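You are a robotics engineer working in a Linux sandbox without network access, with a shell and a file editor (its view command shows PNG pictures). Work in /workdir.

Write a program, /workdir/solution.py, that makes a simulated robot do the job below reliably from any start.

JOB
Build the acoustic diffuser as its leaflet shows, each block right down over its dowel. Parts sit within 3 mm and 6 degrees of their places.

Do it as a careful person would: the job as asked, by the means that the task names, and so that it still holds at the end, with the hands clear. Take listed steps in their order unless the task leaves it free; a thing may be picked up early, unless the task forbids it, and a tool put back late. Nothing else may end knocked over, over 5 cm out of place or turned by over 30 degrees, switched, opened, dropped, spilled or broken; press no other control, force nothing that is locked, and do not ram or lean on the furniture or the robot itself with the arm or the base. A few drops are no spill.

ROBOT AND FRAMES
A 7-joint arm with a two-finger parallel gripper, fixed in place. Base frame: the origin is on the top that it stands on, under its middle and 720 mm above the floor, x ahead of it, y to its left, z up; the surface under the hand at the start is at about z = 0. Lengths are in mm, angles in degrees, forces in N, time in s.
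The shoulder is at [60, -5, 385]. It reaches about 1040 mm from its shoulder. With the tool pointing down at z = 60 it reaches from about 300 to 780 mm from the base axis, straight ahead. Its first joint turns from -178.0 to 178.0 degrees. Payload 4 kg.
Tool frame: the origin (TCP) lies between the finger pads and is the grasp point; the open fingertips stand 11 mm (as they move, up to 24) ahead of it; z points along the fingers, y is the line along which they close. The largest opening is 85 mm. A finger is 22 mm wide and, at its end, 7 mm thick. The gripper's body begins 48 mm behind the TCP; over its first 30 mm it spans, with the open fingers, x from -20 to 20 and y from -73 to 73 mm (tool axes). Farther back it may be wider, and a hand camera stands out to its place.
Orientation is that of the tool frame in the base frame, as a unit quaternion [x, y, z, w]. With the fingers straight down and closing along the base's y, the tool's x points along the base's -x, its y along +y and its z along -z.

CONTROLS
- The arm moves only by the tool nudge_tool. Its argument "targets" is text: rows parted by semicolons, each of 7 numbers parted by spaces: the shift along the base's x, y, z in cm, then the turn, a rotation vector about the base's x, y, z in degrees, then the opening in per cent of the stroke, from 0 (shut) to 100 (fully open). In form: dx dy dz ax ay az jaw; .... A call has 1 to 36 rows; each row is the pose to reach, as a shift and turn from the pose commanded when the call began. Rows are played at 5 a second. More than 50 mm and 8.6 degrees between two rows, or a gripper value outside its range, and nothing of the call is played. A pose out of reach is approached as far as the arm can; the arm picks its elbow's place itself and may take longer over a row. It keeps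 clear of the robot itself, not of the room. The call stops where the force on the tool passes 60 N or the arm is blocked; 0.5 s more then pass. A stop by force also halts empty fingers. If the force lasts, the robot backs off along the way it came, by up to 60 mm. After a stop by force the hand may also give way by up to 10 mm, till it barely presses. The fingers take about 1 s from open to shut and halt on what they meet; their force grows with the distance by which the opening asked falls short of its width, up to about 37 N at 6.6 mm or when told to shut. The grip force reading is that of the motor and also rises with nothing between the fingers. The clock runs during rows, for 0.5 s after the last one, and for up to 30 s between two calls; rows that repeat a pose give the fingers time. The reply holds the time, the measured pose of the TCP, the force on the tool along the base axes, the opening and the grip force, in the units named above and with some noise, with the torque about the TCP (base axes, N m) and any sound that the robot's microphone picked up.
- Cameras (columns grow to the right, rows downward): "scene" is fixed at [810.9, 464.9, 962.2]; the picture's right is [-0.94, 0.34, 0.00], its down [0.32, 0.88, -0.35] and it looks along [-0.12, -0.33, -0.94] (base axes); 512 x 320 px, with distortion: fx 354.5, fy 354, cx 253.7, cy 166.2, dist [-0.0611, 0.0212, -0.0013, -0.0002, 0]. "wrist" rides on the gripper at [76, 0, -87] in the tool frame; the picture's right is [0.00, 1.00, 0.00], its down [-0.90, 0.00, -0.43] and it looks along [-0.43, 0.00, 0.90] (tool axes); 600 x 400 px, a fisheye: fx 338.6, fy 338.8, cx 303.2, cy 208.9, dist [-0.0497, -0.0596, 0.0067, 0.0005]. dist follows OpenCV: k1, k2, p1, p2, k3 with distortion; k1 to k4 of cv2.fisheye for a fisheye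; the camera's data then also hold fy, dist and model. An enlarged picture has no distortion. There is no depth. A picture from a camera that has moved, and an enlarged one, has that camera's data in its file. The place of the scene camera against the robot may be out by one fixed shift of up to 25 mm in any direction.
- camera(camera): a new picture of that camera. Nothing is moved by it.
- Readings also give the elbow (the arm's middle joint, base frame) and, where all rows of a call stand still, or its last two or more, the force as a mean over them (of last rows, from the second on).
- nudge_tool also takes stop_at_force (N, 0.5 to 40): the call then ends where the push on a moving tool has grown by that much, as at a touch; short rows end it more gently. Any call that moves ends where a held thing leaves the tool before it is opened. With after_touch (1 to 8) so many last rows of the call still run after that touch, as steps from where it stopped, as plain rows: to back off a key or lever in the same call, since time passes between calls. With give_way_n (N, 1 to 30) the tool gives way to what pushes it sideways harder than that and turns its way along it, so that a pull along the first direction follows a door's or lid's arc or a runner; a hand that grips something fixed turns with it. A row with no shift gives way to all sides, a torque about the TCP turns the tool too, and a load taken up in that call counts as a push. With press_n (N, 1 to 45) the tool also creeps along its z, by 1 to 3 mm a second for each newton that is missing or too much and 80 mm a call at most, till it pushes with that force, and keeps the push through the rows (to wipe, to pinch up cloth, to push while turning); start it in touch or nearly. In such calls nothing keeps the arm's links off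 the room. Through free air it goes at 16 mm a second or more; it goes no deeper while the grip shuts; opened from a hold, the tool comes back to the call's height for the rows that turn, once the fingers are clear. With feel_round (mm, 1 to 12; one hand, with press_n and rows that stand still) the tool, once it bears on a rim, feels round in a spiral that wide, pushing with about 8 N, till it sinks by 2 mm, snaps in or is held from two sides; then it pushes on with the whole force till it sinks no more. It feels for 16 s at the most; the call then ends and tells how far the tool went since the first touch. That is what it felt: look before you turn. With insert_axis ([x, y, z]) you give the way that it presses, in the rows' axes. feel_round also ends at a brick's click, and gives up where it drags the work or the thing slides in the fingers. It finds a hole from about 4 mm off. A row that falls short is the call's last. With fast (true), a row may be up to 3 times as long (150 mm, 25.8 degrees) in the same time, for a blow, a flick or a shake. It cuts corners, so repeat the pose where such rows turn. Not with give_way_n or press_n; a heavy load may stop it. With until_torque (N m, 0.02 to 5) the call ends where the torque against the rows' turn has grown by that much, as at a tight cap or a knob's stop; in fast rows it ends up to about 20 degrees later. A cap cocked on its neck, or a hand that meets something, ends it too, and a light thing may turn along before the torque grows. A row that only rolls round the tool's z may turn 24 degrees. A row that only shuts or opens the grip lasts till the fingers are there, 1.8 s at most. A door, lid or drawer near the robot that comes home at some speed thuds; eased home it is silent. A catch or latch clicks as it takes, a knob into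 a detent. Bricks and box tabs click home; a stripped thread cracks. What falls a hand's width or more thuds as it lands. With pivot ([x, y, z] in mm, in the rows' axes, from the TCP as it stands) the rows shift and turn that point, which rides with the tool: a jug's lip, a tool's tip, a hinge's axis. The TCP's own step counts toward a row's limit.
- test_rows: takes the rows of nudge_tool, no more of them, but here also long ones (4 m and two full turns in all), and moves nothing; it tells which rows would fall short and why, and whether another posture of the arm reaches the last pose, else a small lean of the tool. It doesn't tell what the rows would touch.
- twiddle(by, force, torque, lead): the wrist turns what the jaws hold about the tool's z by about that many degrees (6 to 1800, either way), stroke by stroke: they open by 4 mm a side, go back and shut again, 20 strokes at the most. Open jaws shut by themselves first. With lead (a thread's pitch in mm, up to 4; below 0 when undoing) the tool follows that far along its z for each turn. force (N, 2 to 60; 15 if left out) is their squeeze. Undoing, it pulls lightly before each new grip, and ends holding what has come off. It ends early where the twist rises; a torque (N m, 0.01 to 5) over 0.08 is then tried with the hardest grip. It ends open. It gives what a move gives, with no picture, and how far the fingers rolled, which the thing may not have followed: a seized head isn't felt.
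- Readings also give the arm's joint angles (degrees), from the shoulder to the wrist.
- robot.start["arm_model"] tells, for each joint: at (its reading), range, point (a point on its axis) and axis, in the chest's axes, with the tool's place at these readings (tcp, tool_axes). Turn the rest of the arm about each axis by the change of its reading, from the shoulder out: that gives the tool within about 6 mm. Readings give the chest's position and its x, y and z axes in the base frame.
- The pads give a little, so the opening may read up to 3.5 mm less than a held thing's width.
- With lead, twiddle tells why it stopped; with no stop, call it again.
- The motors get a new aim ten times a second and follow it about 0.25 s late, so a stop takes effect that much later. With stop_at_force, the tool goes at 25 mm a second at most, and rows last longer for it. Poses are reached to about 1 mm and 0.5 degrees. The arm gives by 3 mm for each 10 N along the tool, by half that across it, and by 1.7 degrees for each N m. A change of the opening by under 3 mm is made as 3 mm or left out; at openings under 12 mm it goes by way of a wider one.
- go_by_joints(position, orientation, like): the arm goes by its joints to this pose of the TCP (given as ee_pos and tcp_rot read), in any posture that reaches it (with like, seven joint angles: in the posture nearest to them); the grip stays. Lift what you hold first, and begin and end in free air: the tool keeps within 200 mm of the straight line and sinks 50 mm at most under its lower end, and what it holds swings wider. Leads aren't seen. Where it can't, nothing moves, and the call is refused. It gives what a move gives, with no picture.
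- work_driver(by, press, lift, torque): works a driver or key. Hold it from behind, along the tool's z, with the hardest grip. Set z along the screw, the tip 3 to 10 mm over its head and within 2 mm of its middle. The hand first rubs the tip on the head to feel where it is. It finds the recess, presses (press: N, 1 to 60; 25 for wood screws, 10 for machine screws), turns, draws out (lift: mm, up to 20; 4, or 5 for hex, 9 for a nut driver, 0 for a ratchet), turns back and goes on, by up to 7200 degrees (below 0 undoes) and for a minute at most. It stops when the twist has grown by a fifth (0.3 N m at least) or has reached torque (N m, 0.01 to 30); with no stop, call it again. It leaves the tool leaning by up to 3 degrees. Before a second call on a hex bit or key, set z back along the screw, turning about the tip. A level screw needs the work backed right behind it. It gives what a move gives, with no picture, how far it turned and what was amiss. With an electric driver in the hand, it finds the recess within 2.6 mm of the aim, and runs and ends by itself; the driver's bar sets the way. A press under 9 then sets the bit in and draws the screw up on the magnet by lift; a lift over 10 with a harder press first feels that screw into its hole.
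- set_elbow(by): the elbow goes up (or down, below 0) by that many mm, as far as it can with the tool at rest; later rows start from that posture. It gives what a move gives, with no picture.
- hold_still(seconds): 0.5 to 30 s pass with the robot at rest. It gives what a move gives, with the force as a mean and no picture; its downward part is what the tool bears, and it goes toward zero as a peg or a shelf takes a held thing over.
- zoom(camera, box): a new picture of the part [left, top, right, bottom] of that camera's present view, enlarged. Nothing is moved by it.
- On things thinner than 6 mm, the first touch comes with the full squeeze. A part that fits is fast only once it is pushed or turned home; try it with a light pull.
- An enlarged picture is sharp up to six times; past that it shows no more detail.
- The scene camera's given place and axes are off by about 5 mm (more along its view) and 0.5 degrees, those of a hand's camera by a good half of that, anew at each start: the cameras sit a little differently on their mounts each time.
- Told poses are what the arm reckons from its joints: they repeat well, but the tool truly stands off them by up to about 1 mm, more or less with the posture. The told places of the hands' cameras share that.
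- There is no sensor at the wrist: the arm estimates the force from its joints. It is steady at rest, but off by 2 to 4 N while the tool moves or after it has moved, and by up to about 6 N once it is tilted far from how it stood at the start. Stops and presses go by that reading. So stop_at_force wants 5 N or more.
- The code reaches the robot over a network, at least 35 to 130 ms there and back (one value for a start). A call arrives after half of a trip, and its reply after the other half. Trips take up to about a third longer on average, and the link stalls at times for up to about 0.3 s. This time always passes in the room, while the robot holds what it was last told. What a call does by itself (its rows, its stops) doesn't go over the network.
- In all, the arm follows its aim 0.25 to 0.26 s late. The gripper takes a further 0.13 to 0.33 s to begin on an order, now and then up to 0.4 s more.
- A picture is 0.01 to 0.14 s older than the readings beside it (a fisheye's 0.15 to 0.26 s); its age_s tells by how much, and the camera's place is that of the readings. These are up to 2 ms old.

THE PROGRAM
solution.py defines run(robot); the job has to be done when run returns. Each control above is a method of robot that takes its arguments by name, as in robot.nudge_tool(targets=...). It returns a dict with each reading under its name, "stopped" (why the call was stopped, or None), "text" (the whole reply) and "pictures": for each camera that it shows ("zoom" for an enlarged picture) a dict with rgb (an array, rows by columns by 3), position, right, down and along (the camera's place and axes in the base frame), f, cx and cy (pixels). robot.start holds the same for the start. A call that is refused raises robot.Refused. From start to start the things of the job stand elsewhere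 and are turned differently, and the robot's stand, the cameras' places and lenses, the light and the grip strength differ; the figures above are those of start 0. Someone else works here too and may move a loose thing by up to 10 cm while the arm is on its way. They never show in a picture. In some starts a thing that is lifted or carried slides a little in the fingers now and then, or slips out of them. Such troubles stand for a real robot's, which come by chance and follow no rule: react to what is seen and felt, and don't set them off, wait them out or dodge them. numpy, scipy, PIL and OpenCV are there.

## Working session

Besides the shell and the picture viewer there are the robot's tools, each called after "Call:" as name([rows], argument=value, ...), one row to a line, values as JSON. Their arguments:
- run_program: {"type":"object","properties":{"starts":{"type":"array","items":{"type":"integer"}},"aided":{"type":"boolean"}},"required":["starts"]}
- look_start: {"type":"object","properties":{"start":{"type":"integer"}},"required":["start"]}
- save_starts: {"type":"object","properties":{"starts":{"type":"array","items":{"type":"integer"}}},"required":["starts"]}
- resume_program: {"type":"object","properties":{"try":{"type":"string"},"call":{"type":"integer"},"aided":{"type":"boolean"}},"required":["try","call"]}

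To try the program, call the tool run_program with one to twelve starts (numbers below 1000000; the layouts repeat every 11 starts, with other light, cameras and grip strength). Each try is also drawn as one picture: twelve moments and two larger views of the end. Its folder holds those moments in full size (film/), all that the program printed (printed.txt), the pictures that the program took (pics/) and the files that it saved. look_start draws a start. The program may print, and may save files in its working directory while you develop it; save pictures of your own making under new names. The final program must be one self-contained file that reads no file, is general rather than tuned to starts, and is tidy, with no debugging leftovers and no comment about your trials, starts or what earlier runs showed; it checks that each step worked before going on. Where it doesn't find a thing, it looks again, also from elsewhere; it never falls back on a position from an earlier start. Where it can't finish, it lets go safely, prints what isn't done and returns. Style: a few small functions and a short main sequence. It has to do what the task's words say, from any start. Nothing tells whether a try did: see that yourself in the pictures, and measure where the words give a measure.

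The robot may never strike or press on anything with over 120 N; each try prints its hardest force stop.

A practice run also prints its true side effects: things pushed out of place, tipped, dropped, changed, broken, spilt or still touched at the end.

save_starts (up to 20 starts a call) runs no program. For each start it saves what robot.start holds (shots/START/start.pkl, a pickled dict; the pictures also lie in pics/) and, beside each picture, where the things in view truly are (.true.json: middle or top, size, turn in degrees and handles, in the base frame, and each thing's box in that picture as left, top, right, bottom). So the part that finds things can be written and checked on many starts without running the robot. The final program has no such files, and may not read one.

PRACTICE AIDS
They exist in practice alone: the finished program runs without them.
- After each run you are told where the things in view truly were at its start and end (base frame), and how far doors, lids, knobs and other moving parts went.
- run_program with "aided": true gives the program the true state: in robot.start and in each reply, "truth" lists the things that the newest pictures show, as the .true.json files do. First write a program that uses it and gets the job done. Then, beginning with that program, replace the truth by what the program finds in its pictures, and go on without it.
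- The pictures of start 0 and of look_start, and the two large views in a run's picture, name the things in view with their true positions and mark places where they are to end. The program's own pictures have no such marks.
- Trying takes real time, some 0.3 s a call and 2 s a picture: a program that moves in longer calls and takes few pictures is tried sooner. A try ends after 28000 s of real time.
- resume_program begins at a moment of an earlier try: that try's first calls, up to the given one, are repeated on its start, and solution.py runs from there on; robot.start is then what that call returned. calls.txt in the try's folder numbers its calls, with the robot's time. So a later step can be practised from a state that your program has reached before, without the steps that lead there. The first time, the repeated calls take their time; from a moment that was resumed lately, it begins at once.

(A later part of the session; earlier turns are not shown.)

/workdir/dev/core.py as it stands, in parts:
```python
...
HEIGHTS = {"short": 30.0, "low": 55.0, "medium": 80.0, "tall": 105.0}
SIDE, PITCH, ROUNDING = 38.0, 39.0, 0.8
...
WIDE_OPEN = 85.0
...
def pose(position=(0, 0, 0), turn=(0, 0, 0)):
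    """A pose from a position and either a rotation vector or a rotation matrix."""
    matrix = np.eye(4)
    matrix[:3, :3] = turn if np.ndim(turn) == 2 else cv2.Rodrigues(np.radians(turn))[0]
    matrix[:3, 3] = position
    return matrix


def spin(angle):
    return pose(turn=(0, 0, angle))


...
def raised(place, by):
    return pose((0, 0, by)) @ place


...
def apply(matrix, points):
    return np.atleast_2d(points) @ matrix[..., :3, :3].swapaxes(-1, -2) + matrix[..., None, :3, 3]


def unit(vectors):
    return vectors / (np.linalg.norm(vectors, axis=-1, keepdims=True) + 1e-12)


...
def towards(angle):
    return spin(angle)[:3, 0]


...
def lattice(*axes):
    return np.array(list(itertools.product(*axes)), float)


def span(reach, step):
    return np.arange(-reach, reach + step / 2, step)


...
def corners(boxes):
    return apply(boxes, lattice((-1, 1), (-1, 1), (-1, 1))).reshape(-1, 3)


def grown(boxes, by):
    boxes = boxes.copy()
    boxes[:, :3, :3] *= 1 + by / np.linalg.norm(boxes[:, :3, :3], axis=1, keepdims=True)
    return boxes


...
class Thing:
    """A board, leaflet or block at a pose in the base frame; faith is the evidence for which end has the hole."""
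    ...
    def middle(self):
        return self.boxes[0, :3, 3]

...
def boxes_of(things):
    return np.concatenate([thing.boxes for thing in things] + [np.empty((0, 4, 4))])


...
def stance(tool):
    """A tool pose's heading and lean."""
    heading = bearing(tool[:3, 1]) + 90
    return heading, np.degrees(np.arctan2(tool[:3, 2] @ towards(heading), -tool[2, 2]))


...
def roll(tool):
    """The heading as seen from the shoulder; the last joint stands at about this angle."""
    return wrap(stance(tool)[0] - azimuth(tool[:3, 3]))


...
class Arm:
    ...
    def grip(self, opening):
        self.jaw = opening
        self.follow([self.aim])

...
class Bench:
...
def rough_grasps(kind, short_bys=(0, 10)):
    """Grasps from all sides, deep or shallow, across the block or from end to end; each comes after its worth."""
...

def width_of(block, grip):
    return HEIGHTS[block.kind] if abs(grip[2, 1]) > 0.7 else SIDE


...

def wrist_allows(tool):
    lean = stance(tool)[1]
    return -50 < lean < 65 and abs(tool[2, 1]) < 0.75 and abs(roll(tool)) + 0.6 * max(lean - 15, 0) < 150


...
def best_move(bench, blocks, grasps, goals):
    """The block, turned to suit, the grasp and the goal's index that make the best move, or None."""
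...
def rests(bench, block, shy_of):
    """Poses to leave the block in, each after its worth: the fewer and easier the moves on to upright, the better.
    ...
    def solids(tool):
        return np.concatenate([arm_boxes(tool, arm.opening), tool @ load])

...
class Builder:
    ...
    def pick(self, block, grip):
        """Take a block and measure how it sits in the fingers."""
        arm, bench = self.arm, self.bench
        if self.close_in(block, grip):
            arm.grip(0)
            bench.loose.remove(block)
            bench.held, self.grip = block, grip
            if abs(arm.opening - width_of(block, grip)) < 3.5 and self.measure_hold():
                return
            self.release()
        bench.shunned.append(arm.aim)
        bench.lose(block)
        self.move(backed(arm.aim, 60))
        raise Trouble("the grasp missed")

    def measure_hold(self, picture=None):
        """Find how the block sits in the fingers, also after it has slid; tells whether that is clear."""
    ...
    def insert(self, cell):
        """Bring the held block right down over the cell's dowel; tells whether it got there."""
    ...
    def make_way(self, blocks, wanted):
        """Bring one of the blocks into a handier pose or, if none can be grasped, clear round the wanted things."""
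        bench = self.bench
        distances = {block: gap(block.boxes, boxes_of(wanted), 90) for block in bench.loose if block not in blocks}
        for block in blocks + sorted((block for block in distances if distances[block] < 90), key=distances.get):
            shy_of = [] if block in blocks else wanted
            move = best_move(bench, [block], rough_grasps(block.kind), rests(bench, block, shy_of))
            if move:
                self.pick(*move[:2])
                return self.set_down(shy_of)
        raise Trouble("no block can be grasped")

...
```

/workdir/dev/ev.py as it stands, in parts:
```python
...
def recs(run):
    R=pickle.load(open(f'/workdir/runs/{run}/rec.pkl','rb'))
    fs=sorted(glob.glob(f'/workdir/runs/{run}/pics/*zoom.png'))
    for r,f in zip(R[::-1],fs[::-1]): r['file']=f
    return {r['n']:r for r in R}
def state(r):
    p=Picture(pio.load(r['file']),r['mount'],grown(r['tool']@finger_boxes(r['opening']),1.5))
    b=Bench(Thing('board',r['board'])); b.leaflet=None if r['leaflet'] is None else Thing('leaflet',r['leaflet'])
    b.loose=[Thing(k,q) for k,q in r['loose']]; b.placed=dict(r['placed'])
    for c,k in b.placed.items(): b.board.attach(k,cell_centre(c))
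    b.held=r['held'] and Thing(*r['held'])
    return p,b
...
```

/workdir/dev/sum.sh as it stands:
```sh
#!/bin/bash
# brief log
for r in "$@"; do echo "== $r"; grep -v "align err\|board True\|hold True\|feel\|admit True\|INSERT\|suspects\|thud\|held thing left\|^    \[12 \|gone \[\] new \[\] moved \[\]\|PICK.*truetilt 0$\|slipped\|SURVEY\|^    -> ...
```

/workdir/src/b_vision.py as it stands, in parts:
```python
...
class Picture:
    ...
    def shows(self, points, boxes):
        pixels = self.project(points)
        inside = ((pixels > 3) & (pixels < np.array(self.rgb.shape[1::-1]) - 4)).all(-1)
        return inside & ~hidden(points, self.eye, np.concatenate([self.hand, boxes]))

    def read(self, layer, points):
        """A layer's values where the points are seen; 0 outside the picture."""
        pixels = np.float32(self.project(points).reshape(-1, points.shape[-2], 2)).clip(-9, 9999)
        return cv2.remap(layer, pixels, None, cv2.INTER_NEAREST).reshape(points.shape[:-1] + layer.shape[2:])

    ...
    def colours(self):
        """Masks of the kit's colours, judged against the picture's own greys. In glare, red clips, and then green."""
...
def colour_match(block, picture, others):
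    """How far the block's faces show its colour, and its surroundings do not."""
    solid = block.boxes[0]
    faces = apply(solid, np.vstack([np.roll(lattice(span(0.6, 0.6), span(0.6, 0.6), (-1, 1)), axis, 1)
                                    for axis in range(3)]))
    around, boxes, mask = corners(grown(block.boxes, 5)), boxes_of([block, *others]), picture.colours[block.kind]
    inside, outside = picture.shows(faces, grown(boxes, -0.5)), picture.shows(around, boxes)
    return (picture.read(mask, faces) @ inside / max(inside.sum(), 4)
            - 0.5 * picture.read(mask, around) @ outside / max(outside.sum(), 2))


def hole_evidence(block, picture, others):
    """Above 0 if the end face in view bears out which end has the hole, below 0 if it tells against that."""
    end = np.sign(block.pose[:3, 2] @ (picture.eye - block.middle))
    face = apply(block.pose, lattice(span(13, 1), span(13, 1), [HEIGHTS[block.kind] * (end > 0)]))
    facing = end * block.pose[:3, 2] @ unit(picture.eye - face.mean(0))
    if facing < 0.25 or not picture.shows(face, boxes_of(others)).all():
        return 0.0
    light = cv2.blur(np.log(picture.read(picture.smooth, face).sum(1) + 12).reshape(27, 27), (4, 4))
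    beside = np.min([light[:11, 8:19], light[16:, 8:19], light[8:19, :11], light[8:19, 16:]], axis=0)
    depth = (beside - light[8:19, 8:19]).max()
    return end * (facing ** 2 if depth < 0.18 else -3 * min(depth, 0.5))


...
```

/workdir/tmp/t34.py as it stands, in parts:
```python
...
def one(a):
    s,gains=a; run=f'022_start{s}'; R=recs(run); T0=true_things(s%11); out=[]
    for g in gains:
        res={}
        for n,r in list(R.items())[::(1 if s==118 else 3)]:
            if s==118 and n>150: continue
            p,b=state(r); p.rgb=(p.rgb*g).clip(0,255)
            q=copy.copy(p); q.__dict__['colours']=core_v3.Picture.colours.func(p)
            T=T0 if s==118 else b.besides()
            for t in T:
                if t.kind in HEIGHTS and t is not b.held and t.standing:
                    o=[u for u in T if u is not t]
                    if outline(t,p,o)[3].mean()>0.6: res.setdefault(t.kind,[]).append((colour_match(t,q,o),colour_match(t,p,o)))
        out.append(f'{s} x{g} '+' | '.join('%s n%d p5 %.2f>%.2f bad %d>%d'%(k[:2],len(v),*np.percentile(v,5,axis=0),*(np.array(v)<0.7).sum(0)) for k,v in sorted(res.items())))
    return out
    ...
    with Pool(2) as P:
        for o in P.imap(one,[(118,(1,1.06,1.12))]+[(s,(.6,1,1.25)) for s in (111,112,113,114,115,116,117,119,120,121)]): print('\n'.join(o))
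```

View /workdir/tmp/a.png

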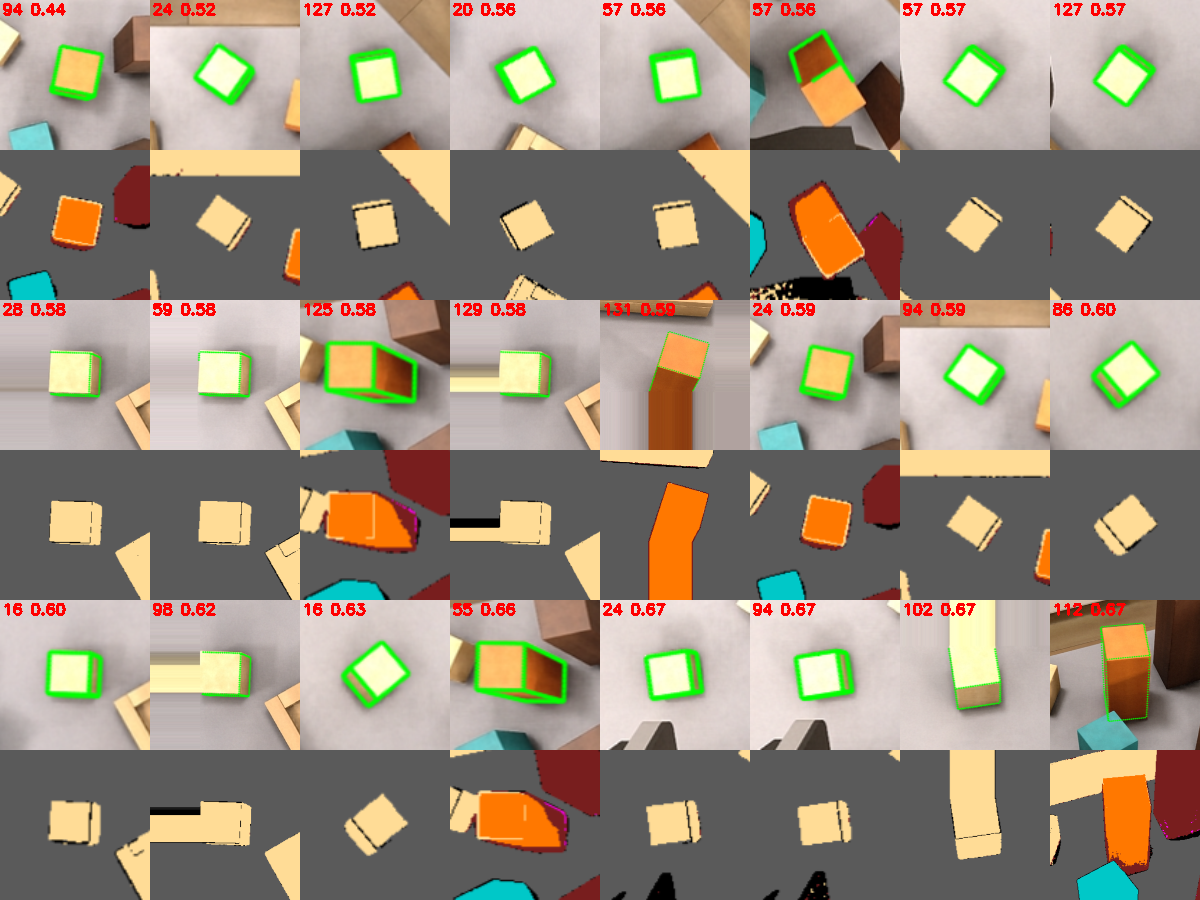

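```bash
cd /workdir && python3 - <<'E'
p='src/b_vision.py'; s=open(p).read()
old=s[s.index('    solid = block.boxes[0]\n    faces = apply'):s.index('def hole_evidence')]
new='''    marks = np.vstack([np.roll(lattice(span(0.6, 0.6), span(0.6, 0.6), (-1, 1)), axis, 1) for axis in range(3)])
    faces, around = apply(block.boxes[0], marks), corners(grown(block.boxes, 5))
    facing = (np.trunc(marks) @ block.pose[:3, :3].T * unit(picture.eye - faces)).sum(1).clip(0)
    boxes, mask = boxes_of([block, *others]), picture.colours[block.kind]
    inside, outside = facing * picture.shows(faces, grown(boxes, -0.5)), picture.shows(around, boxes)
    return (picture.read(mask, faces) @ inside / max(inside.sum(), 2.5)
            - 0.5 * picture.read(mask, around) @ outside / max(outside.sum(), 2))


'''
open(p,'w').write(s.replace(old,new))

p='src/e_plan.py'; s=open(p).read()
old=s[s.index('def width_of(block, grip):'):s.index('def wrist_allows')]
new='''def askew(grasps):
    """The grasps across a block, turned off square about its axis; they reach blocks that lie too far out."""
    return [(worth - 30, spin(skew) @ grip) for worth, grip in grasps for skew in (-25, 25) if abs(grip[2, 1]) < 0.7]


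def skew_of(grip):
    return -np.degrees(np.arcsin(2 * grip[0, 1] * grip[1, 1])) / 2


def width_of(block, grip):
    return HEIGHTS[block.kind] if abs(grip[2, 1]) > 0.7 else SIDE


def breadth_of(block, grip):
    """The width of the block between the pads, from corner to corner if the grasp is askew."""
    return round(width_of(block, grip) * np.abs(towards(skew_of(grip))).sum())


def opening_for(block, grip):
    return min(breadth_of(block, grip) + 10, WIDE_OPEN)


'''
open(p,'w').write(s.replace(old,new))

p='src/f_skills.py'; s=open(p).read()
old='''            bench.held, self.grip = block, grip
            if abs(arm.opening - width_of(block, grip)) < 3.5 and self.measure_hold():
'''
new='''            squared = arm.opening < width_of(block, grip) + 2
            bench.held, self.grip = block, spin(-skew_of(grip)) @ grip if squared else grip
            if width_of(block, grip) - 3.5 < arm.opening < breadth_of(block, grip) + 3.5 and self.measure_hold():
'''
assert old in s; s=s.replace(old,new)
old='''            shy_of = [] if block in blocks else wanted
            move = best_move(bench, [block], rough_grasps(block.kind), rests(bench, block, shy_of))
'''
new='''            shy_of, grasps = [] if block in blocks else wanted, rough_grasps(block.kind)
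            if np.linalg.norm(block.middle[:2]) > 720:
                grasps += askew(grasps)
            move = best_move(bench, [block], grasps, rests(bench, block, shy_of))
'''
assert old in s; s=s.replace(old,new)
open(p,'w').write(s)
E
cat src/[a-z]_*.py > dev/core.py; awk 'length>120' src/*.py; sed -i 's/(colour_match(t,q,o),/(core_v3.colour_match(t,q,o),/; s/for s in (111,112,113,114,115,116,117,119,120,121)/for s in (112,113,116,117)/' tmp/t34.py; python3 tmp/t34.py; cat > tmp/t36.py <<'E'
import sys; sys.path.insert(0,'/workdir/dev')
from ev import *
R=recs('022_start118'); n=max(k for k in R if k<=284); p,b=state(R[n]); b.homes=R[n]['homes']
blk=[t for t in b.loose if t.kind=='short'][0]; b.loose.remove(blk)
for kind,tilt,r in [('short',0,943),('short',0,975),('tall',0,950),('tall',90,850),('tall',90,900),('low',90,900),('short',90,930)]:
  res=[]
  for yaw in range(0,90 if tilt==0 else 180,15 if tilt==0 else 30):
    t=Thing(kind,pose()); place=pose(r*towards(12),(0,0,12+yaw))@pose(turn=(0,tilt,0))@pose(-t.solids[0,:3,3]); t.pose=raised(place,-corners(place@t.solids)[:,2].min())
    b.loose.append(t); t0=time.time(); g=rough_grasps(kind); G=rests(b,t,[]) if yaw==0 else G
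    m=best_move(b,[t],g+askew(g),G); b.loose.remove(t)
    res.append(f'{yaw}:'+('none' if not m else 'sk%.0f L%.0f r%.0f'%(skew_of(m[1]),stance(t.pose@m[1])[1],roll(t.pose@m[1]))))
  print(kind,tilt,r,res,'%.1fs'%(time.time()-t0))
E
python3 tmp/t36.py
```

```text
118 x1 lo n63 p5 0.85>0.90 bad 0>0 | me n51 p5 0.28>0.87 bad 38>0 | sh n86 p5 0.47>0.86 bad 22>0 | ta n48 p5 0.78>0.84 bad 1>0
118 x1.06 lo n63 p5 0.85>0.90 bad 0>0 | me n51 p5 0.22>0.87 bad 45>0 | sh n86 p5 0.33>0.83 bad 37>1 | ta n48 p5 0.78>0.84 bad 1>0
118 x1.12 lo n63 p5 0.85>0.90 bad 0>0 | me n51 p5 0.24>0.87 bad 48>0 | sh n86 p5 0.26>0.43 bad 58>8 | ta n48 p5 0.78>0.84 bad 1>0
112 x0.6 lo n10 p5 0.79>0.92 bad 0>0 | me n18 p5 0.64>0.83 bad 2>1 | sh n7 p5 0.79>0.87 bad 0>0 | ta n13 p5 0.84>0.88 bad 0>0
112 x1 lo n10 p5 0.79>0.92 bad 0>0 | me n18 p5 0.65>0.83 bad 2>1 | sh n7 p5 0.79>0.93 bad 0>0 | ta n13 p5 0.85>0.88 bad 0>0
112 x1.25 lo n10 p5 0.79>0.92 bad 0>0 | me n18 p5 0.43>0.83 bad 12>1 | sh n7 p5 0.62>0.92 bad 1>0 | ta n13 p5 0.85>0.88 bad 0>0
113 x0.6 lo n4 p5 0.86>0.90 bad 0>0 | me n6 p5 0.70>0.94 bad 1>0 | sh n8 p5 0.26>0.29 bad 2>1 | ta n5 p5 0.84>0.90 bad 0>0
113 x1 lo n4 p5 0.86>0.90 bad 0>0 | me n6 p5 0.70>0.94 bad 1>0 | sh n8 p5 0.26>0.29 bad 2>1 | ta n5 p5 0.84>0.90 bad 0>0
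113 x1.25 lo n4 p5 0.86>0.90 bad 0>0 | me n6 p5 0.52>0.94 bad 2>0 | sh n8 p5 0.28>0.29 bad 1>1 | ta n5 p5 0.78>0.84 bad 0>0
116 x0.6 lo n2 p5 1.00>1.00 bad 0>0 | me n5 p5 0.81>0.88 bad 0>0 | sh n4 p5 0.87>0.96 bad 0>0 | ta n8 p5 0.68>0.70 bad 1>1
116 x1 lo n2 p5 1.00>1.00 bad 0>0 | me n5 p5 0.82>0.88 bad 0>0 | sh n4 p5 0.87>0.96 bad 0>0 | ta n8 p5 0.75>0.76 bad 0>0
116 x1.25 lo n2 p5 1.00>1.00 bad 0>0 | me n5 p5 0.82>0.88 bad 0>0 | sh n4 p5 0.86>0.96 bad 0>0 | ta n8 p5 0.79>0.81 bad 0>0
117 x0.6 lo n4 p5 0.90>0.90 bad 0>0 | me n8 p5 0.66>0.82 bad 1>0 | sh n3 p5 1.00>1.00 bad 0>0 | ta n12 p5 0.75>0.83 bad 0>0
117 x1 lo n4 p5 0.90>0.90 bad 0>0 | me n8 p5 0.77>0.89 bad 0>0 | sh n3 p5 1.00>1.00 bad 0>0 | ta n12 p5 0.75>0.83 bad 0>0
117 x1.25 lo n4 p5 0.90>0.90 bad 0>0 | me n8 p5 0.73>0.89 bad 0>0 | sh n3 p5 0.96>1.00 bad 0>0 | ta n12 p5 0.75>0.83 bad 0>0
short 0 943 ['0:sk-0 L45 r-1', '15:sk-0 L45 r14', '30:sk-0 L45 r30', '45:sk-25 L45 r20', '60:sk-0 L45 r-31', '75:sk-0 L45 r-16'] 0.7s
short 0 975 ['0:sk-0 L45 r-1', '15:sk-0 L45 r14', '30:sk-0 L60 r30', '45:sk-25 L45 r20', '60:sk-0 L60 r-31', '75:sk-0 L45 r-16'] 0.6s
tall 0 950 ['0:sk-0 L45 r-1', '15:sk-0 L45 r14', '30:sk-0 L45 r30', '45:sk-0 L60 r46', '60:sk-0 L45 r-31', '75:sk-0 L45 r-16'] 0.7s
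tall 90 850 ['0:sk25 L16 r0', '30:sk-25 L16 r29', '60:sk-25 L0 r56', '90:sk-25 L-16 r-87', '120:sk-25 L-0 r119', '150:sk0 L45 r-32'] 0.5s
tall 90 900 ['0:sk-0 L15 r-1', '30:sk-25 L16 r29', '60:sk-25 L16 r59', '90:sk-25 L-0 r89', '120:sk-25 L-32 r119', '150:sk-0 L-30 r147'] 0.8s
low 90 900 ['0:sk-0 L30 r-1', '30:sk-0 L30 r30', '60:sk-0 L30 r-31', '90:sk-0 L30 r-1', '120:sk-25 L-32 r119', '150:sk0 L45 r-32'] 1.2s
short 90 930 ['0:sk-0 L30 r-1', '30:sk-0 L45 r30', '60:sk-0 L60 r-32', '90:sk-0 L30 r-1', '120:sk-25 L-48 r118', '150:sk0 L60 r-32'] 0.9s
```

```bash
cd /workdir && python3 - <<'E'
p='src/f_skills.py'; s=open(p).read()
old=s[s.index("            shy_of, grasps = [] if block in blocks"):s.index("            if move:\n                self.pick(*move[:2])\n                return self.set_down")]
new='''            shy_of = [] if block in blocks else wanted
            grasps, goals = rough_grasps(block.kind), rests(bench, block, shy_of)
            move = best_move(bench, [block], grasps, goals)
            if not move and np.linalg.norm(block.middle[:2]) > 720:
                move = best_move(bench, [block], askew(grasps), goals)
'''
open(p,'w').write(s.replace(old,new))
p='src/e_plan.py'; s=open(p).read()
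s=s.replace("[(worth - 30, spin(skew) @ grip)","[(worth, spin(skew) @ grip)")
open(p,'w').write(s)
E
cat src/[a-z]_*.py > dev/core.py; ls dev; cat dev/build.sh; cat dev/drops.py; cat tmp/cfg.py; cat dev/res*.py 2>/dev/null; sed -n '255,290p' runs/022_start118/calls.txt | tr '\n' ';'
```

```text
build.sh
core.py
drops.py
ev.py
lib0.py
log1.py
mont.py
pio.py
sheet.py
show.py
sum.sh
survey1.py
#!/bin/bash
# usage: build.sh [extra files]
cd /workdir; cat src/[a-z]_*.py "$@" > solution.py; python3 -m py_compile solution.py

# ======== development: self-made drops, to exercise the recovery ========
_hover=Builder.hover; DROP={'rng':None,'count':0}
def hover(self,cell):
    if DROP['rng'] is None: DROP['rng']=np.random.default_rng(int(abs(self.bench.board.pose[0,3])*1000)%100000+SEED)
    rng=DROP['rng']
    if rng.random()<RATE and DROP['count']<MOST:
        DROP['count']+=1; bench,arm=self.bench,self.arm
        goal=best_turn(bench,bench.held,bench.seat(cell),self.grip)[1]
        path=route(arm,raised(goal,150)@self.grip,np.linalg.inv(self.grip)@bench.held.solids,bench.obstacles())[:-1]
        k=len(path) if rng.random()<OVER else 1+int(rng.random()**2*len(path))
        self.move(*path[:k])
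        turn=np.r_[rng.normal(0,TUMBLE,2),0]
        self.move(within_reach(about(arm.aim[:3,3],turn)@arm.aim))
        print(N(),'*** DROP',bench.held.kind,arm.aim[:3,3],turn,k,len(path))
        arm.grip(60); arm.grip(0); self.move(arm.aim)
    return _hover(self,cell)
Builder.hover=hover
_fit=Builder.fit
def fit(self,cell):
    rng=DROP['rng']
    if rng is not None and rng.random()<REJECT:
        if not self.insert(cell): raise Trouble("the block does not go over its dowel")
        b=self.release(); self.bench.lose(b); print(N(),'*** FALSE REJECT',b.kind,cell); raise Trouble('made-up rejection')
    return _fit(self,cell)
Builder.fit=fit
SEED,RATE,MOST,OVER,TUMBLE,REJECT=2,0.25,3,0.3,5,0.15
255 810.8 s zoom;256 812.9 s nudge_tool;257 813.0 s zoom;258 827.1 s nudge_tool;259 827.1 s zoom;260 833.3 s nudge_tool;261 833.4 s zoom;262 834.3 s nudge_tool;263 835.9 s nudge_tool;264 845.6 s go_by_joints;265 849.4 s nudge_tool;266 849.5 s zoom;267 863.6 s nudge_tool;268 863.7 s zoom;269 865.7 s nudge_tool;270 865.8 s zoom;271 867.0 s nudge_tool;272 870.6 s nudge_tool;273 872.5 s nudge_tool;274 872.5 s zoom;275 876.6 s nudge_tool;276 876.6 s zoom;277 877.9 s nudge_tool;278 877.9 s zoom;279 879.1 s nudge_tool;280 880.1 s nudge_tool;281 883.2 s nudge_tool;282 884.4 s nudge_tool;283 885.5 s nudge_tool;284 885.6 s zoom;285 917.0 s nudge_tool;286 920.7 s nudge_tool;287 920.8 s zoom;
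```

```bash
cd /workdir && cat > dev/resume.py <<'E'

# ======== development: begin from a moment of an earlier try ========
_run_logged=run
def run(robot):
    pics=robot.start.get('pictures') or {}
    for cam in('wrist','scene'):
        if cam not in pics: pics[cam]=robot.camera(camera=cam)['pictures'][cam]
    robot.start['pictures']=pics
    _run_logged(robot)
E
dev/build.sh dev/log1.py dev/resume.py
```

```text
(no output)
```

Call:
resume_program(try="022_start118", call=256)

```text
start 118: the program ran to its end; ended at 1288 s after 280 calls; force stops 0; side effects: none; picture: runs/029_start118/film.png
truly, at the start (base frame, mm): diffuser board middle [679.0, 166.0, 17.0], turned 45.0 degrees; short diffuser block middle [847.0, 81.0, 15.0], turned 144.0 degrees; short diffuser block middle [703.0, 334.0, 15.0], turned -167.0 degrees; short diffuser block middle [833.0, -28.0, 15.0], turned 100.0 degrees; low diffuser block middle [605.0, 418.0, 28.0], turned 70.0 degrees; low diffuser block middle [729.0, 19.0, 28.0], turned -121.0 degrees; low diffuser block middle [537.0, 376.0, 28.0], turned 156.0 degrees; medium diffuser block middle [479.0, 112.0, 40.0], turned 158.0 degrees; medium diffuser block middle [749.0, -59.0, 40.0], turned 123.0 degrees; medium diffuser block middle [519.0, 258.0, 40.0], turned 120.0 degrees; tall diffuser block middle [639.0, -43.0, 53.0], turned 155.0 degrees; tall diffuser block middle [366.0, 198.0, 53.0], turned 162.0 degrees; tall diffuser block middle [721.0, -121.0, 53.0], turned 136.0 degrees; red jumper lead middle [293.0, 392.0, 3.0]; white jumper lead middle [351.0, 334.0, 3.0]; red jumper plug middle [387.0, 461.0, 7.0], turned 135.0 degrees
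truly, at the end (base frame, mm): diffuser board middle [679.0, 166.0, 17.0], turned 45.0 degrees; short diffuser block middle [660.0, 103.0, 35.0], turned 45.0 degrees; short diffuser block middle [714.0, 213.0, 35.0], turned -135.0 degrees; short diffuser block middle [632.0, 185.0, 35.0], turned 135.0 degrees; low diffuser block middle [659.0, 158.0, 48.0], turned -45.0 degrees; low diffuser block middle [687.0, 241.0, 48.0], turned -135.0 degrees; low diffuser block middle [715.0, 158.0, 48.0], turned 45.0 degrees; medium diffuser block middle [687.0, 186.0, 60.0], turned -135.0 degrees; medium diffuser block middle [687.0, 131.0, 60.0], turned 135.0 degrees; medium diffuser block middle [604.0, 158.0, 60.0], turned -135.0 degrees; tall diffuser block middle [632.0, 130.0, 73.0], turned 135.0 degrees; tall diffuser block middle [742.0, 186.0, 73.0], turned 135.0 degrees; tall diffuser block middle [660.0, 213.0, 73.0], turned 135.0 degrees; diffuser leaflet middle [423.0, -59.0, 133.0], turned 136.0 degrees
```

```bash
cd /workdir && dev/sum.sh 029_start118 | cut -c1-220; grep -n -A12 "MAKE_WAY" runs/029_start118/log.txt | cut -c1-200 | head -40
```

```text
== 029_start118
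    [24 860s] gone [] new ['short(944.2,51.7,14.6/45 tilt 0)'] moved [] doubted []
    [28 868s] inspect True [1.   0.83] SEATED
[28 868s] PICK short(834.3,-29.2,15.7/10 tilt 1) lean 16 roll 12 blean 15 true?
  ..placed x1
[45 892s] PICK short(942.9,51.1,13.8/46 tilt 0) lean 45 roll 18 blean 45 true?
    [55 923s] ELBOW 437.1 -> 518.0 [34.4, 71.0, 30.3, 55.6, 4.4, 88.9, -132.0]
[61 931s] LEFT short(558.6,35.6,15.0/-116 tilt 0)
[61 931s] PICK short(558.6,35.6,15.0/64 tilt 0) lean 0 roll 60 blean 0 true?
  ..placed x1
[79 961s] PICK low(540.7,376.3,27.7/66 tilt 0) lean 0 roll 28 blean 0 true?
  ..placed x1
[102 996s] PICK low(605.1,417.7,26.5/70 tilt 0) lean 0 roll 33 blean 0 true?
  ..placed x1
[126 1035s] PICK low(729.3,18.3,26.6/-31 tilt 0) lean 0 roll -32 blean 0 true?
  ..placed x1
[149 1066s] PICK medium(518.8,258.5,39.5/30 tilt 0) lean -0 roll 1 blean 0 true?
  ..placed x1
[170 1103s] PICK medium(480.1,111.6,39.8/-23 tilt 0) lean 0 roll -37 blean 0 true?
  ..placed x1
[191 1139s] PICK medium(748.1,-59.6,39.5/33 tilt 0) lean -0 roll 38 blean 0 true?
  ..placed x1
[211 1173s] PICK tall(639.3,-43.5,52.7/-25 tilt 0) lean 0 roll -21 blean 0 true?
  ..placed x1
[233 1210s] PICK tall(721.1,-122.8,51.8/-44 tilt 0) lean -0 roll -34 blean 0 true?
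  ..placed x1
[253 1245s] PICK tall(366.4,198.4,51.6/72 tilt 0) lean 8 roll 39 blean 8 true?
  ..placed x1
    [278 1288s] inspect True [0.88 1.  ] 
END cpu 71
21:[45 892s] MAKE_WAY ['short(942.9,51.1,13.8/46 tilt 0)']
22-[45 892s] PICK short(942.9,51.1,13.8/46 tilt 0) lean 45 roll 18 grip [-14.7    6.86  34.22] blean 45 true?
23-    [51 907s] feel True z 34.4 short 0.9 F [0.5, -2.3, 1.1]
24-    [53 909s] hold True change [ 4.47 -0.59 -0.4   0.01  0.39 -0.15] m 1.00
25-[53 909s] SET_DOWN
26-    [55 923s] ELBOW 437.1 -> 518.0 [34.4, 71.0, 30.3, 55.6, 4.4, 88.9, -132.0]
27-    [56 923s] hold True change [ 0.21  0.87  0.28  0.07 -0.12 -0.08] m 0.97
28-    [57 923s] board False [-0.  0.  0.  0.  0.  0.] m [0. 0.]
29-    [59 928s] feel False z 0.6 short 10.6 F [-0.6, 3.2, 5.1]
30-[61 931s] LEFT short(558.6,35.6,15.0/-116 tilt 0)
31-[61 931s] PICK short(558.6,35.6,15.0/64 tilt 0) lean 0 roll 60 grip [ 0.    0.   33.44] blean 0 true?
32-    [67 946s] feel True z 34.0 short 1.0 F [0.6, 0.8, 3.6]
33-    [69 947s] hold True change [ 0.82 -0.19 -0.9  -0.04  0.46 -0.14] m 1.00
```

```bash
cd /workdir && dev/sum.sh 022_start112 022_start115 022_start117 022_start120 | cut -c1-190; grep -h ELBOW runs/022_*/log.txt | head -20
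```

```text
== 022_start112
[12 17s] PICK short(642.9,354.5,14.9/72 tilt 0) lean 0 roll 41 blean 0 true?
  ..placed x1
[29 52s] PICK short(686.2,26.3,15.9/-34 tilt 0) lean 0 roll -36 blean 0 true?
  ..placed x1
[47 82s] PICK medium(809.1,-34.7,39.3/42 tilt 0) lean 15 roll 45 blean 15 true?
[62 126s] LEFT medium(642.7,354.2,40.0/31 tilt 0)
[62 126s] PICK short(876.2,-4.9,13.6/-34 tilt 1) lean 26 roll -34 blean 25 true?
    [82 166s] inspect True [0.34 1.  ] 
    [88 177s] fallen m 0.94 short(847.4,58.9,19.6/-6 tilt 90) true?
[88 177s] PICK short(847.4,58.9,19.6/-6 tilt 90) lean 15 roll -11 blean 90 true?
[103 224s] LEFT short(540.6,146.8,19.0/-43 tilt 90)
[103 224s] PICK short(540.6,146.8,19.0/-16 tilt 90) lean 30 roll 31 blean -60 true?
[118 266s] LEFT short(437.8,317.4,15.0/40 tilt 0)
[118 266s] PICK short(437.8,317.4,15.0/40 tilt 0) lean 0 roll -0 blean 0 true?
[133 306s] LEFT short(540.6,146.8,15.0/17 tilt 0)
[133 306s] PICK short(540.6,146.8,15.0/-73 tilt 0) lean 15 roll -91 blean 15 true?
    [153 346s] inspect True [0.41 1.  ] 
    [159 360s] fallen m 0.98 short(605.9,180.7,15.7/-131 tilt 1) true?
[159 360s] PICK short(606.1,180.7,15.0/-131 tilt 0) lean 15 roll -150 blean 15 true?
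[163 377s] TROUBLE in pick: things no longer stand as planned
[163 377s] PICK short(605.6,180.9,15.1/49 tilt 0) lean 0 roll 30 blean 0 true?
[178 417s] LEFT short(540.6,146.8,15.0/17 tilt 0)
[178 417s] PICK short(540.6,146.8,15.0/-73 tilt 0) lean 15 roll -91 blean 15 true?
  ..placed x1
[196 446s] PICK low(723.1,-28.1,27.8/-54 tilt 0) lean 0 roll -51 blean 0 true?
  ..placed x1
[217 479s] PICK low(590.7,442.9,28.0/-0 tilt 0) lean 15 roll -40 blean 15 true?
[227 495s] TROUBLE in hover: the block has slid too far in the fingers
[234 513s] LEFT low(694.4,-16.9,27.5/-2 tilt 0)
[234 513s] PICK low(694.4,-16.9,27.5/-2 tilt 0) lean 15 roll 0 blean 15 true?
  ..placed x1
[256 543s] PICK low(498.6,363.1,27.7/-44 tilt 0) lean 8 roll -84 blean 8 true?
  ..placed x1
[284 584s] PICK medium(643.4,355.5,40.2/31 tilt 0) lean 0 roll -0 blean 0 true?
  ..placed x1
[306 618s] PICK medium(550.6,285.2,40.0/12 tilt 0) lean 8 roll -19 blean 8 true?
  ..placed x1
[330 655s] PICK medium(462.5,216.0,39.3/-2 tilt 0) lean 8 roll -30 blean 8 true?
    [350 694s] inspect True [0.45 0.67] 
    [356 708s] fallen m 0.98 medium(539.6,218.4,41.5/13 tilt 0) true?
[356 708s] PICK medium(539.4,218.1,40.0/13 tilt 0) lean 8 roll -11 blean 8 true?
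  ..placed x1
[376 756s] PICK tall(366.3,261.7,51.6/37 tilt 0) lean 0 roll -3 blean 0 true?
    [396 795s] inspect True [0.46 0.58] 
    [402 811s] fallen m 0.95 tall(447.4,264.7,53.5/18 tilt 0) true?
[402 811s] PICK tall(447.2,264.9,52.5/18 tilt 0) lean 0 roll -17 blean 0 true?
  ..placed x1
[424 859s] PICK tall(769.6,-112.9,50.8/-36 tilt 0) lean 8 roll -27 blean 8 true?
  ..placed x1
[444 894s] PICK tall(620.8,78.1,52.2/38 tilt 0) lean 20 roll 31 blean 20 true?
    [464 932s] inspect True [0.58 0.66] 
    [470 949s] fallen m 0.28 tall(493.2,97.9,26.3/17 tilt 61) true?
    [476 978s] fallen m 0.95 tall(513.8,118.6,20.8/-164 tilt 90) true?
[476 978s] PICK tall(513.8,118.6,20.8/-164 tilt 90) lean -30 roll 128 blean 60 true?
    [486 1020s] ELBOW 451.1 -> 514.1 [-24.5, 72.8, -54.9, 99.8, -16.5, 29.5, 111.6]
[492 1028s] LEFT tall(477.9,352.6,52.5/100 tilt 0)
[492 1028s] PICK tall(477.9,352.6,52.5/10 tilt 0) lean 20 roll -30 blean 20 true?
[502 1046s] UNTWIST [-2.9, 76.6, -92.5, 50.3, -97.0, -80.6, 175.0]
REFUSED go_by_joints it found no way there; nothing moved {'position': [507.10056571504776, 174.64559581416378, 450.0], 'like': [np.float64(21.336518770469425), 30, 0, 70
    [504 1048s] approach False miss [ -2.27 -48.87 -31.56  -1.96   0.15   5.2 ] stance [49.19 19.8 ] roll 31 J [-1.9, 78.1, -103.3, 48.6, -88.7, -87.9, 175.6]
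[504 1048s] TROUBLE in travel: the arm was stopped on its way
    [506 1055s] ELBOW 473.1 -> 523.8 [-1.7, 71.6, -91.4, 104.1, -89.9, -78.3, 114.8]
[512 1064s] LEFT tall(477.9,352.6,52.5/40 tilt 0)
[512 1064s] PICK tall(477.9,352.6,52.5/40 tilt 0) lean 35 roll 0 blean 35 true?
[513 1065s] UNTWIST [-1.2, 75.5, -86.1, 106.5, -84.0, -74.4, 111.7]
  ..placed x1
    [541 1120s] inspect True [0.89 1.  ] 
END cpu 252
== 022_start115
[12 17s] PICK short(594.1,-502.1,14.3/-79 tilt 1) lean 8 roll -36 blean 8 true?
  ..placed x1
[33 56s] PICK short(630.8,-129.4,14.6/77 tilt 0) lean 15 roll 90 blean 15 true?
  ..placed x1
[50 82s] PICK short(675.9,-517.9,14.5/2 tilt 0) lean 25 roll 43 blean 25 true?
    [62 100s] board False [ 0.  0.  0.  0. -0.  0.] m [0.99 0.2 ]
[62 100s] TROUBLE in fit: the block does not go over its dowel
[69 121s] LEFT short(521.1,-400.2,15.0/-161 tilt 0)
[69 121s] PICK short(521.1,-400.2,15.0/-71 tilt 0) lean 8 roll -30 blean 8 true?
  ..placed x1
[90 152s] PICK low(568.1,-83.2,26.9/1 tilt 0) lean 0 roll 10 blean 0 true?
[100 170s] TROUBLE in hover: the block has slid too far in the fingers
[107 189s] LEFT low(568.4,-83.2,27.5/-9 tilt 0)
[107 189s] PICK low(568.4,-83.2,27.5/-9 tilt 0) lean 0 roll 0 blean 0 true?
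  ..placed x1
[148 238s] PICK low(428.4,-426.0,27.3/-70 tilt 0) lean 0 roll -21 blean 0 true?
  ..placed x1
[173 278s] PICK low(490.0,-225.5,26.9/-172 tilt 0) lean 15 roll -145 blean 15 true?
[183 298s] TROUBLE in hover: the block has slid too far in the fingers
[190 317s] LEFT low(568.4,-83.2,27.5/-9 tilt 0)
[190 317s] PICK low(568.4,-83.2,27.5/-9 tilt 0) lean 15 roll 0 blean 15 true?
  ..placed x1
[217 354s] PICK medium(460.8,-328.9,39.8/-62 tilt 0) lean 8 roll -23 blean 8 true?
  ..placed x1
[238 389s] PICK medium(590.9,-209.4,38.9/-66 tilt 0) lean 0 roll -44 blean 0 true?
  ..placed x1
[266 430s] PICK medium(553.6,-573.9,39.5/-86 tilt 0) lean 15 roll -37 blean 15 true?
  ..placed x1
[289 467s] PICK tall(465.5,-74.9,52.4/-18 tilt 0) lean -0 roll -7 blean 0 true?
  ..placed x1
[313 506s] PICK tall(436.7,-603.4,51.1/-51 tilt 0) lean 8 roll 7 blean 8 true?
    [333 545s] inspect True [0.47 1.  ] 
    [339 556s] fallen m 0.44 tall(453.1,-492.6,5.5/176 tilt 75) true?
[342 577s] UNTWIST [17.1, 72.3, 95.5, 74.3, -44.3, 79.1, -56.7]
    [348 593s] fallen m 0.98 tall(429.0,-530.2,19.6/-142 tilt 90) true?
[348 593s] PICK tall(477.5,-497.3,52.7/-77 tilt 0) lean 8 roll -27 blean 8 true?
  ..placed x1
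[371 646s] PICK tall(429.2,-530.0,18.8/-103 tilt 90) lean 45 roll -32 blean -45 true?
[386 681s] LEFT tall(529.2,-154.4,52.5/72 tilt 0)
[386 681s] PICK tall(529.2,-154.4,52.5/-18 tilt 0) lean 15 roll -0 blean 15 true?
  ..placed x1
    [412 724s] inspect True [0.92 1.  ] 
END cpu 134
== 022_start117
[12 17s] PICK short(596.1,355.3,14.6/52 tilt 0) lean 0 roll 18 blean 0 true?
  ..placed x1
[29 51s] PICK short(798.1,231.1,14.6/60 tilt 0) lean 15 roll 43 blean 15 true?
  ..placed x1
[46 78s] PICK short(800.9,-23.1,14.5/-10 tilt 0) lean 8 roll -8 blean 8 true?
  ..placed x1
[65 106s] PICK low(514.4,344.6,27.6/51 tilt 0) lean 0 roll 14 blean 0 true?
  ..placed x1
[85 138s] PICK low(759.0,29.8,27.5/65 tilt 0) lean -0 roll 63 blean 0 true?
  ..placed x1
[109 179s] PICK low(454.1,310.8,28.0/39 tilt 0) lean -0 roll 0 blean 0 true?
  ..placed x1
[129 215s] PICK medium(677.6,276.3,39.5/69 tilt 0) lean 0 roll 45 blean 0 true?
    [149 256s] inspect True [0.32 0.8 ] 
    [155 265s] fallen m 0.97 medium(852.7,331.2,18.8/9 tilt 90) true?
[155 265s] PICK medium(736.9,-113.0,40.5/8 tilt 0) lean 0 roll 17 blean 0 true?
  ..placed x1
[176 311s] PICK medium(479.7,213.2,39.3/109 tilt 0) lean 0 roll 82 blean 0 true?
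  ..placed x1
[198 351s] PICK medium(852.7,331.2,18.8/-171 tilt 90) lean 45 roll 25 blean -45 true?
[213 389s] LEFT medium(656.3,288.4,40.0/116 tilt 0)
[213 389s] PICK medium(656.3,288.4,40.0/26 tilt 0) lean 0 roll -0 blean 0 true?
  ..placed x1
[233 425s] PICK tall(649.0,-76.1,52.0/36 tilt 0) lean 0 roll 43 blean 0 true?
    [253 464s] inspect True [0.37 0.65] 
    [259 476s] fallen m 0.96 tall(651.3,-77.6,52.4/36 tilt 0) true?
[259 476s] PICK tall(651.3,-77.5,52.5/36 tilt 0) lean 0 roll 43 blean 0 true?
  ..placed x1
[281 525s] PICK tall(701.8,-14.9,52.1/5 tilt 0) lean 0 roll 6 blean 0 true?
  ..placed x1
[301 560s] PICK tall(414.6,256.3,51.6/80 tilt 0) lean 0 roll 44 blean 0 true?
  ..placed x1
    [325 604s] inspect True [0.86 1.  ] 
END cpu 106
== 022_start120
[12 17s] PICK short(583.9,463.9,15.5/-31 tilt 1) lean -0 roll -72 blean 0 true?
  ..placed x1
[29 50s] PICK short(608.7,408.5,15.0/40 tilt 1) lean 0 roll 4 blean 0 true?
    [33 56s] gone ['short(609.1,408.0,14.8/40 tilt 0)'] new ['short(630.3,364.2,14.9/43 tilt 0)'] moved [] doubted ['short(609.1,408.0,14.8/40 tilt 0)']
[33 56s] TROUBLE in pick: things no longer stand as planned
[33 56s] PICK short(630.3,364.2,14.9/-47 tilt 0) lean 0 roll -79 blean 0 true?
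    [37 63s] gone [] new [] moved ['short(634.2,356.2,15.1/-47 tilt 0) by 7'] doubted []
  ..placed x1
[50 87s] PICK short(416.5,125.0,14.9/131 tilt 0) lean 15 roll 112 blean 15 true?
  ..placed x1
[67 114s] PICK low(346.2,101.5,27.4/-39 tilt 0) lean -0 roll -58 blean 0 true?
  ..placed x1
[87 146s] PICK low(440.4,63.8,27.6/-61 tilt 0) lean 0 roll -71 blean 0 true?
  ..placed x1
[107 179s] PICK low(701.6,332.9,27.6/58 tilt 0) lean 30 roll 31 blean 30 true?
  ..placed x1
[127 214s] PICK medium(604.2,88.6,39.7/38 tilt 0) lean -0 roll 29 blean 0 true?
  ..placed x1
[151 253s] PICK medium(553.9,21.4,40.0/-27 tilt 0) lean 0 roll -29 blean 0 true?
  ..placed x1
[171 288s] PICK medium(749.7,387.9,39.6/-6 tilt 0) lean 20 roll -35 blean 20 true?
    [191 327s] inspect True [0.35 0.7 ] 
[196 340s] UNTWIST [-16.0, 64.5, 2.7, 35.1, 131.6, -95.4, -72.3]
    [200 357s] fallen m 0.98 medium(727.1,365.0,41.2/-2 tilt 1) true?
[200 357s] PICK medium(726.6,365.1,40.0/-2 tilt 0) lean 15 roll -31 blean 15 true?
  ..placed x1
[224 410s] PICK tall(715.9,161.1,50.2/34 tilt 0) lean 0 roll 21 blean 0 true?
    [244 449s] inspect True [0.25 0.62] 
[249 462s] UNTWIST [-30.5, 54.5, 16.7, 58.7, 125.0, -95.8, -54.2]
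    [253 478s] fallen m 0.89 tall(718.7,159.4,52.8/36 tilt 1) true?
[253 478s] PICK tall(482.0,2.0,50.6/21 tilt 0) lean 0 roll 21 blean 0 true?
  ..placed x1
[273 527s] PICK tall(719.1,159.0,52.5/36 tilt 0) lean 0 roll 23 blean 0 true?
  ..placed x1
[293 564s] PICK tall(779.0,316.3,51.4/30 tilt 0) lean 15 roll 6 blean 15 true?
  ..placed x1
    [320 613s] inspect True [0.88 1.  ] 
END cpu 94
    [486 1020s] ELBOW 451.1 -> 514.1 [-24.5, 72.8, -54.9, 99.8, -16.5, 29.5, 111.6]
    [506 1055s] ELBOW 473.1 -> 523.8 [-1.7, 71.6, -91.4, 104.1, -89.9, -78.3, 114.8]
```

```bash
cd /workdir && dev/build.sh dev/log1.py
```

```text
(no output)
```

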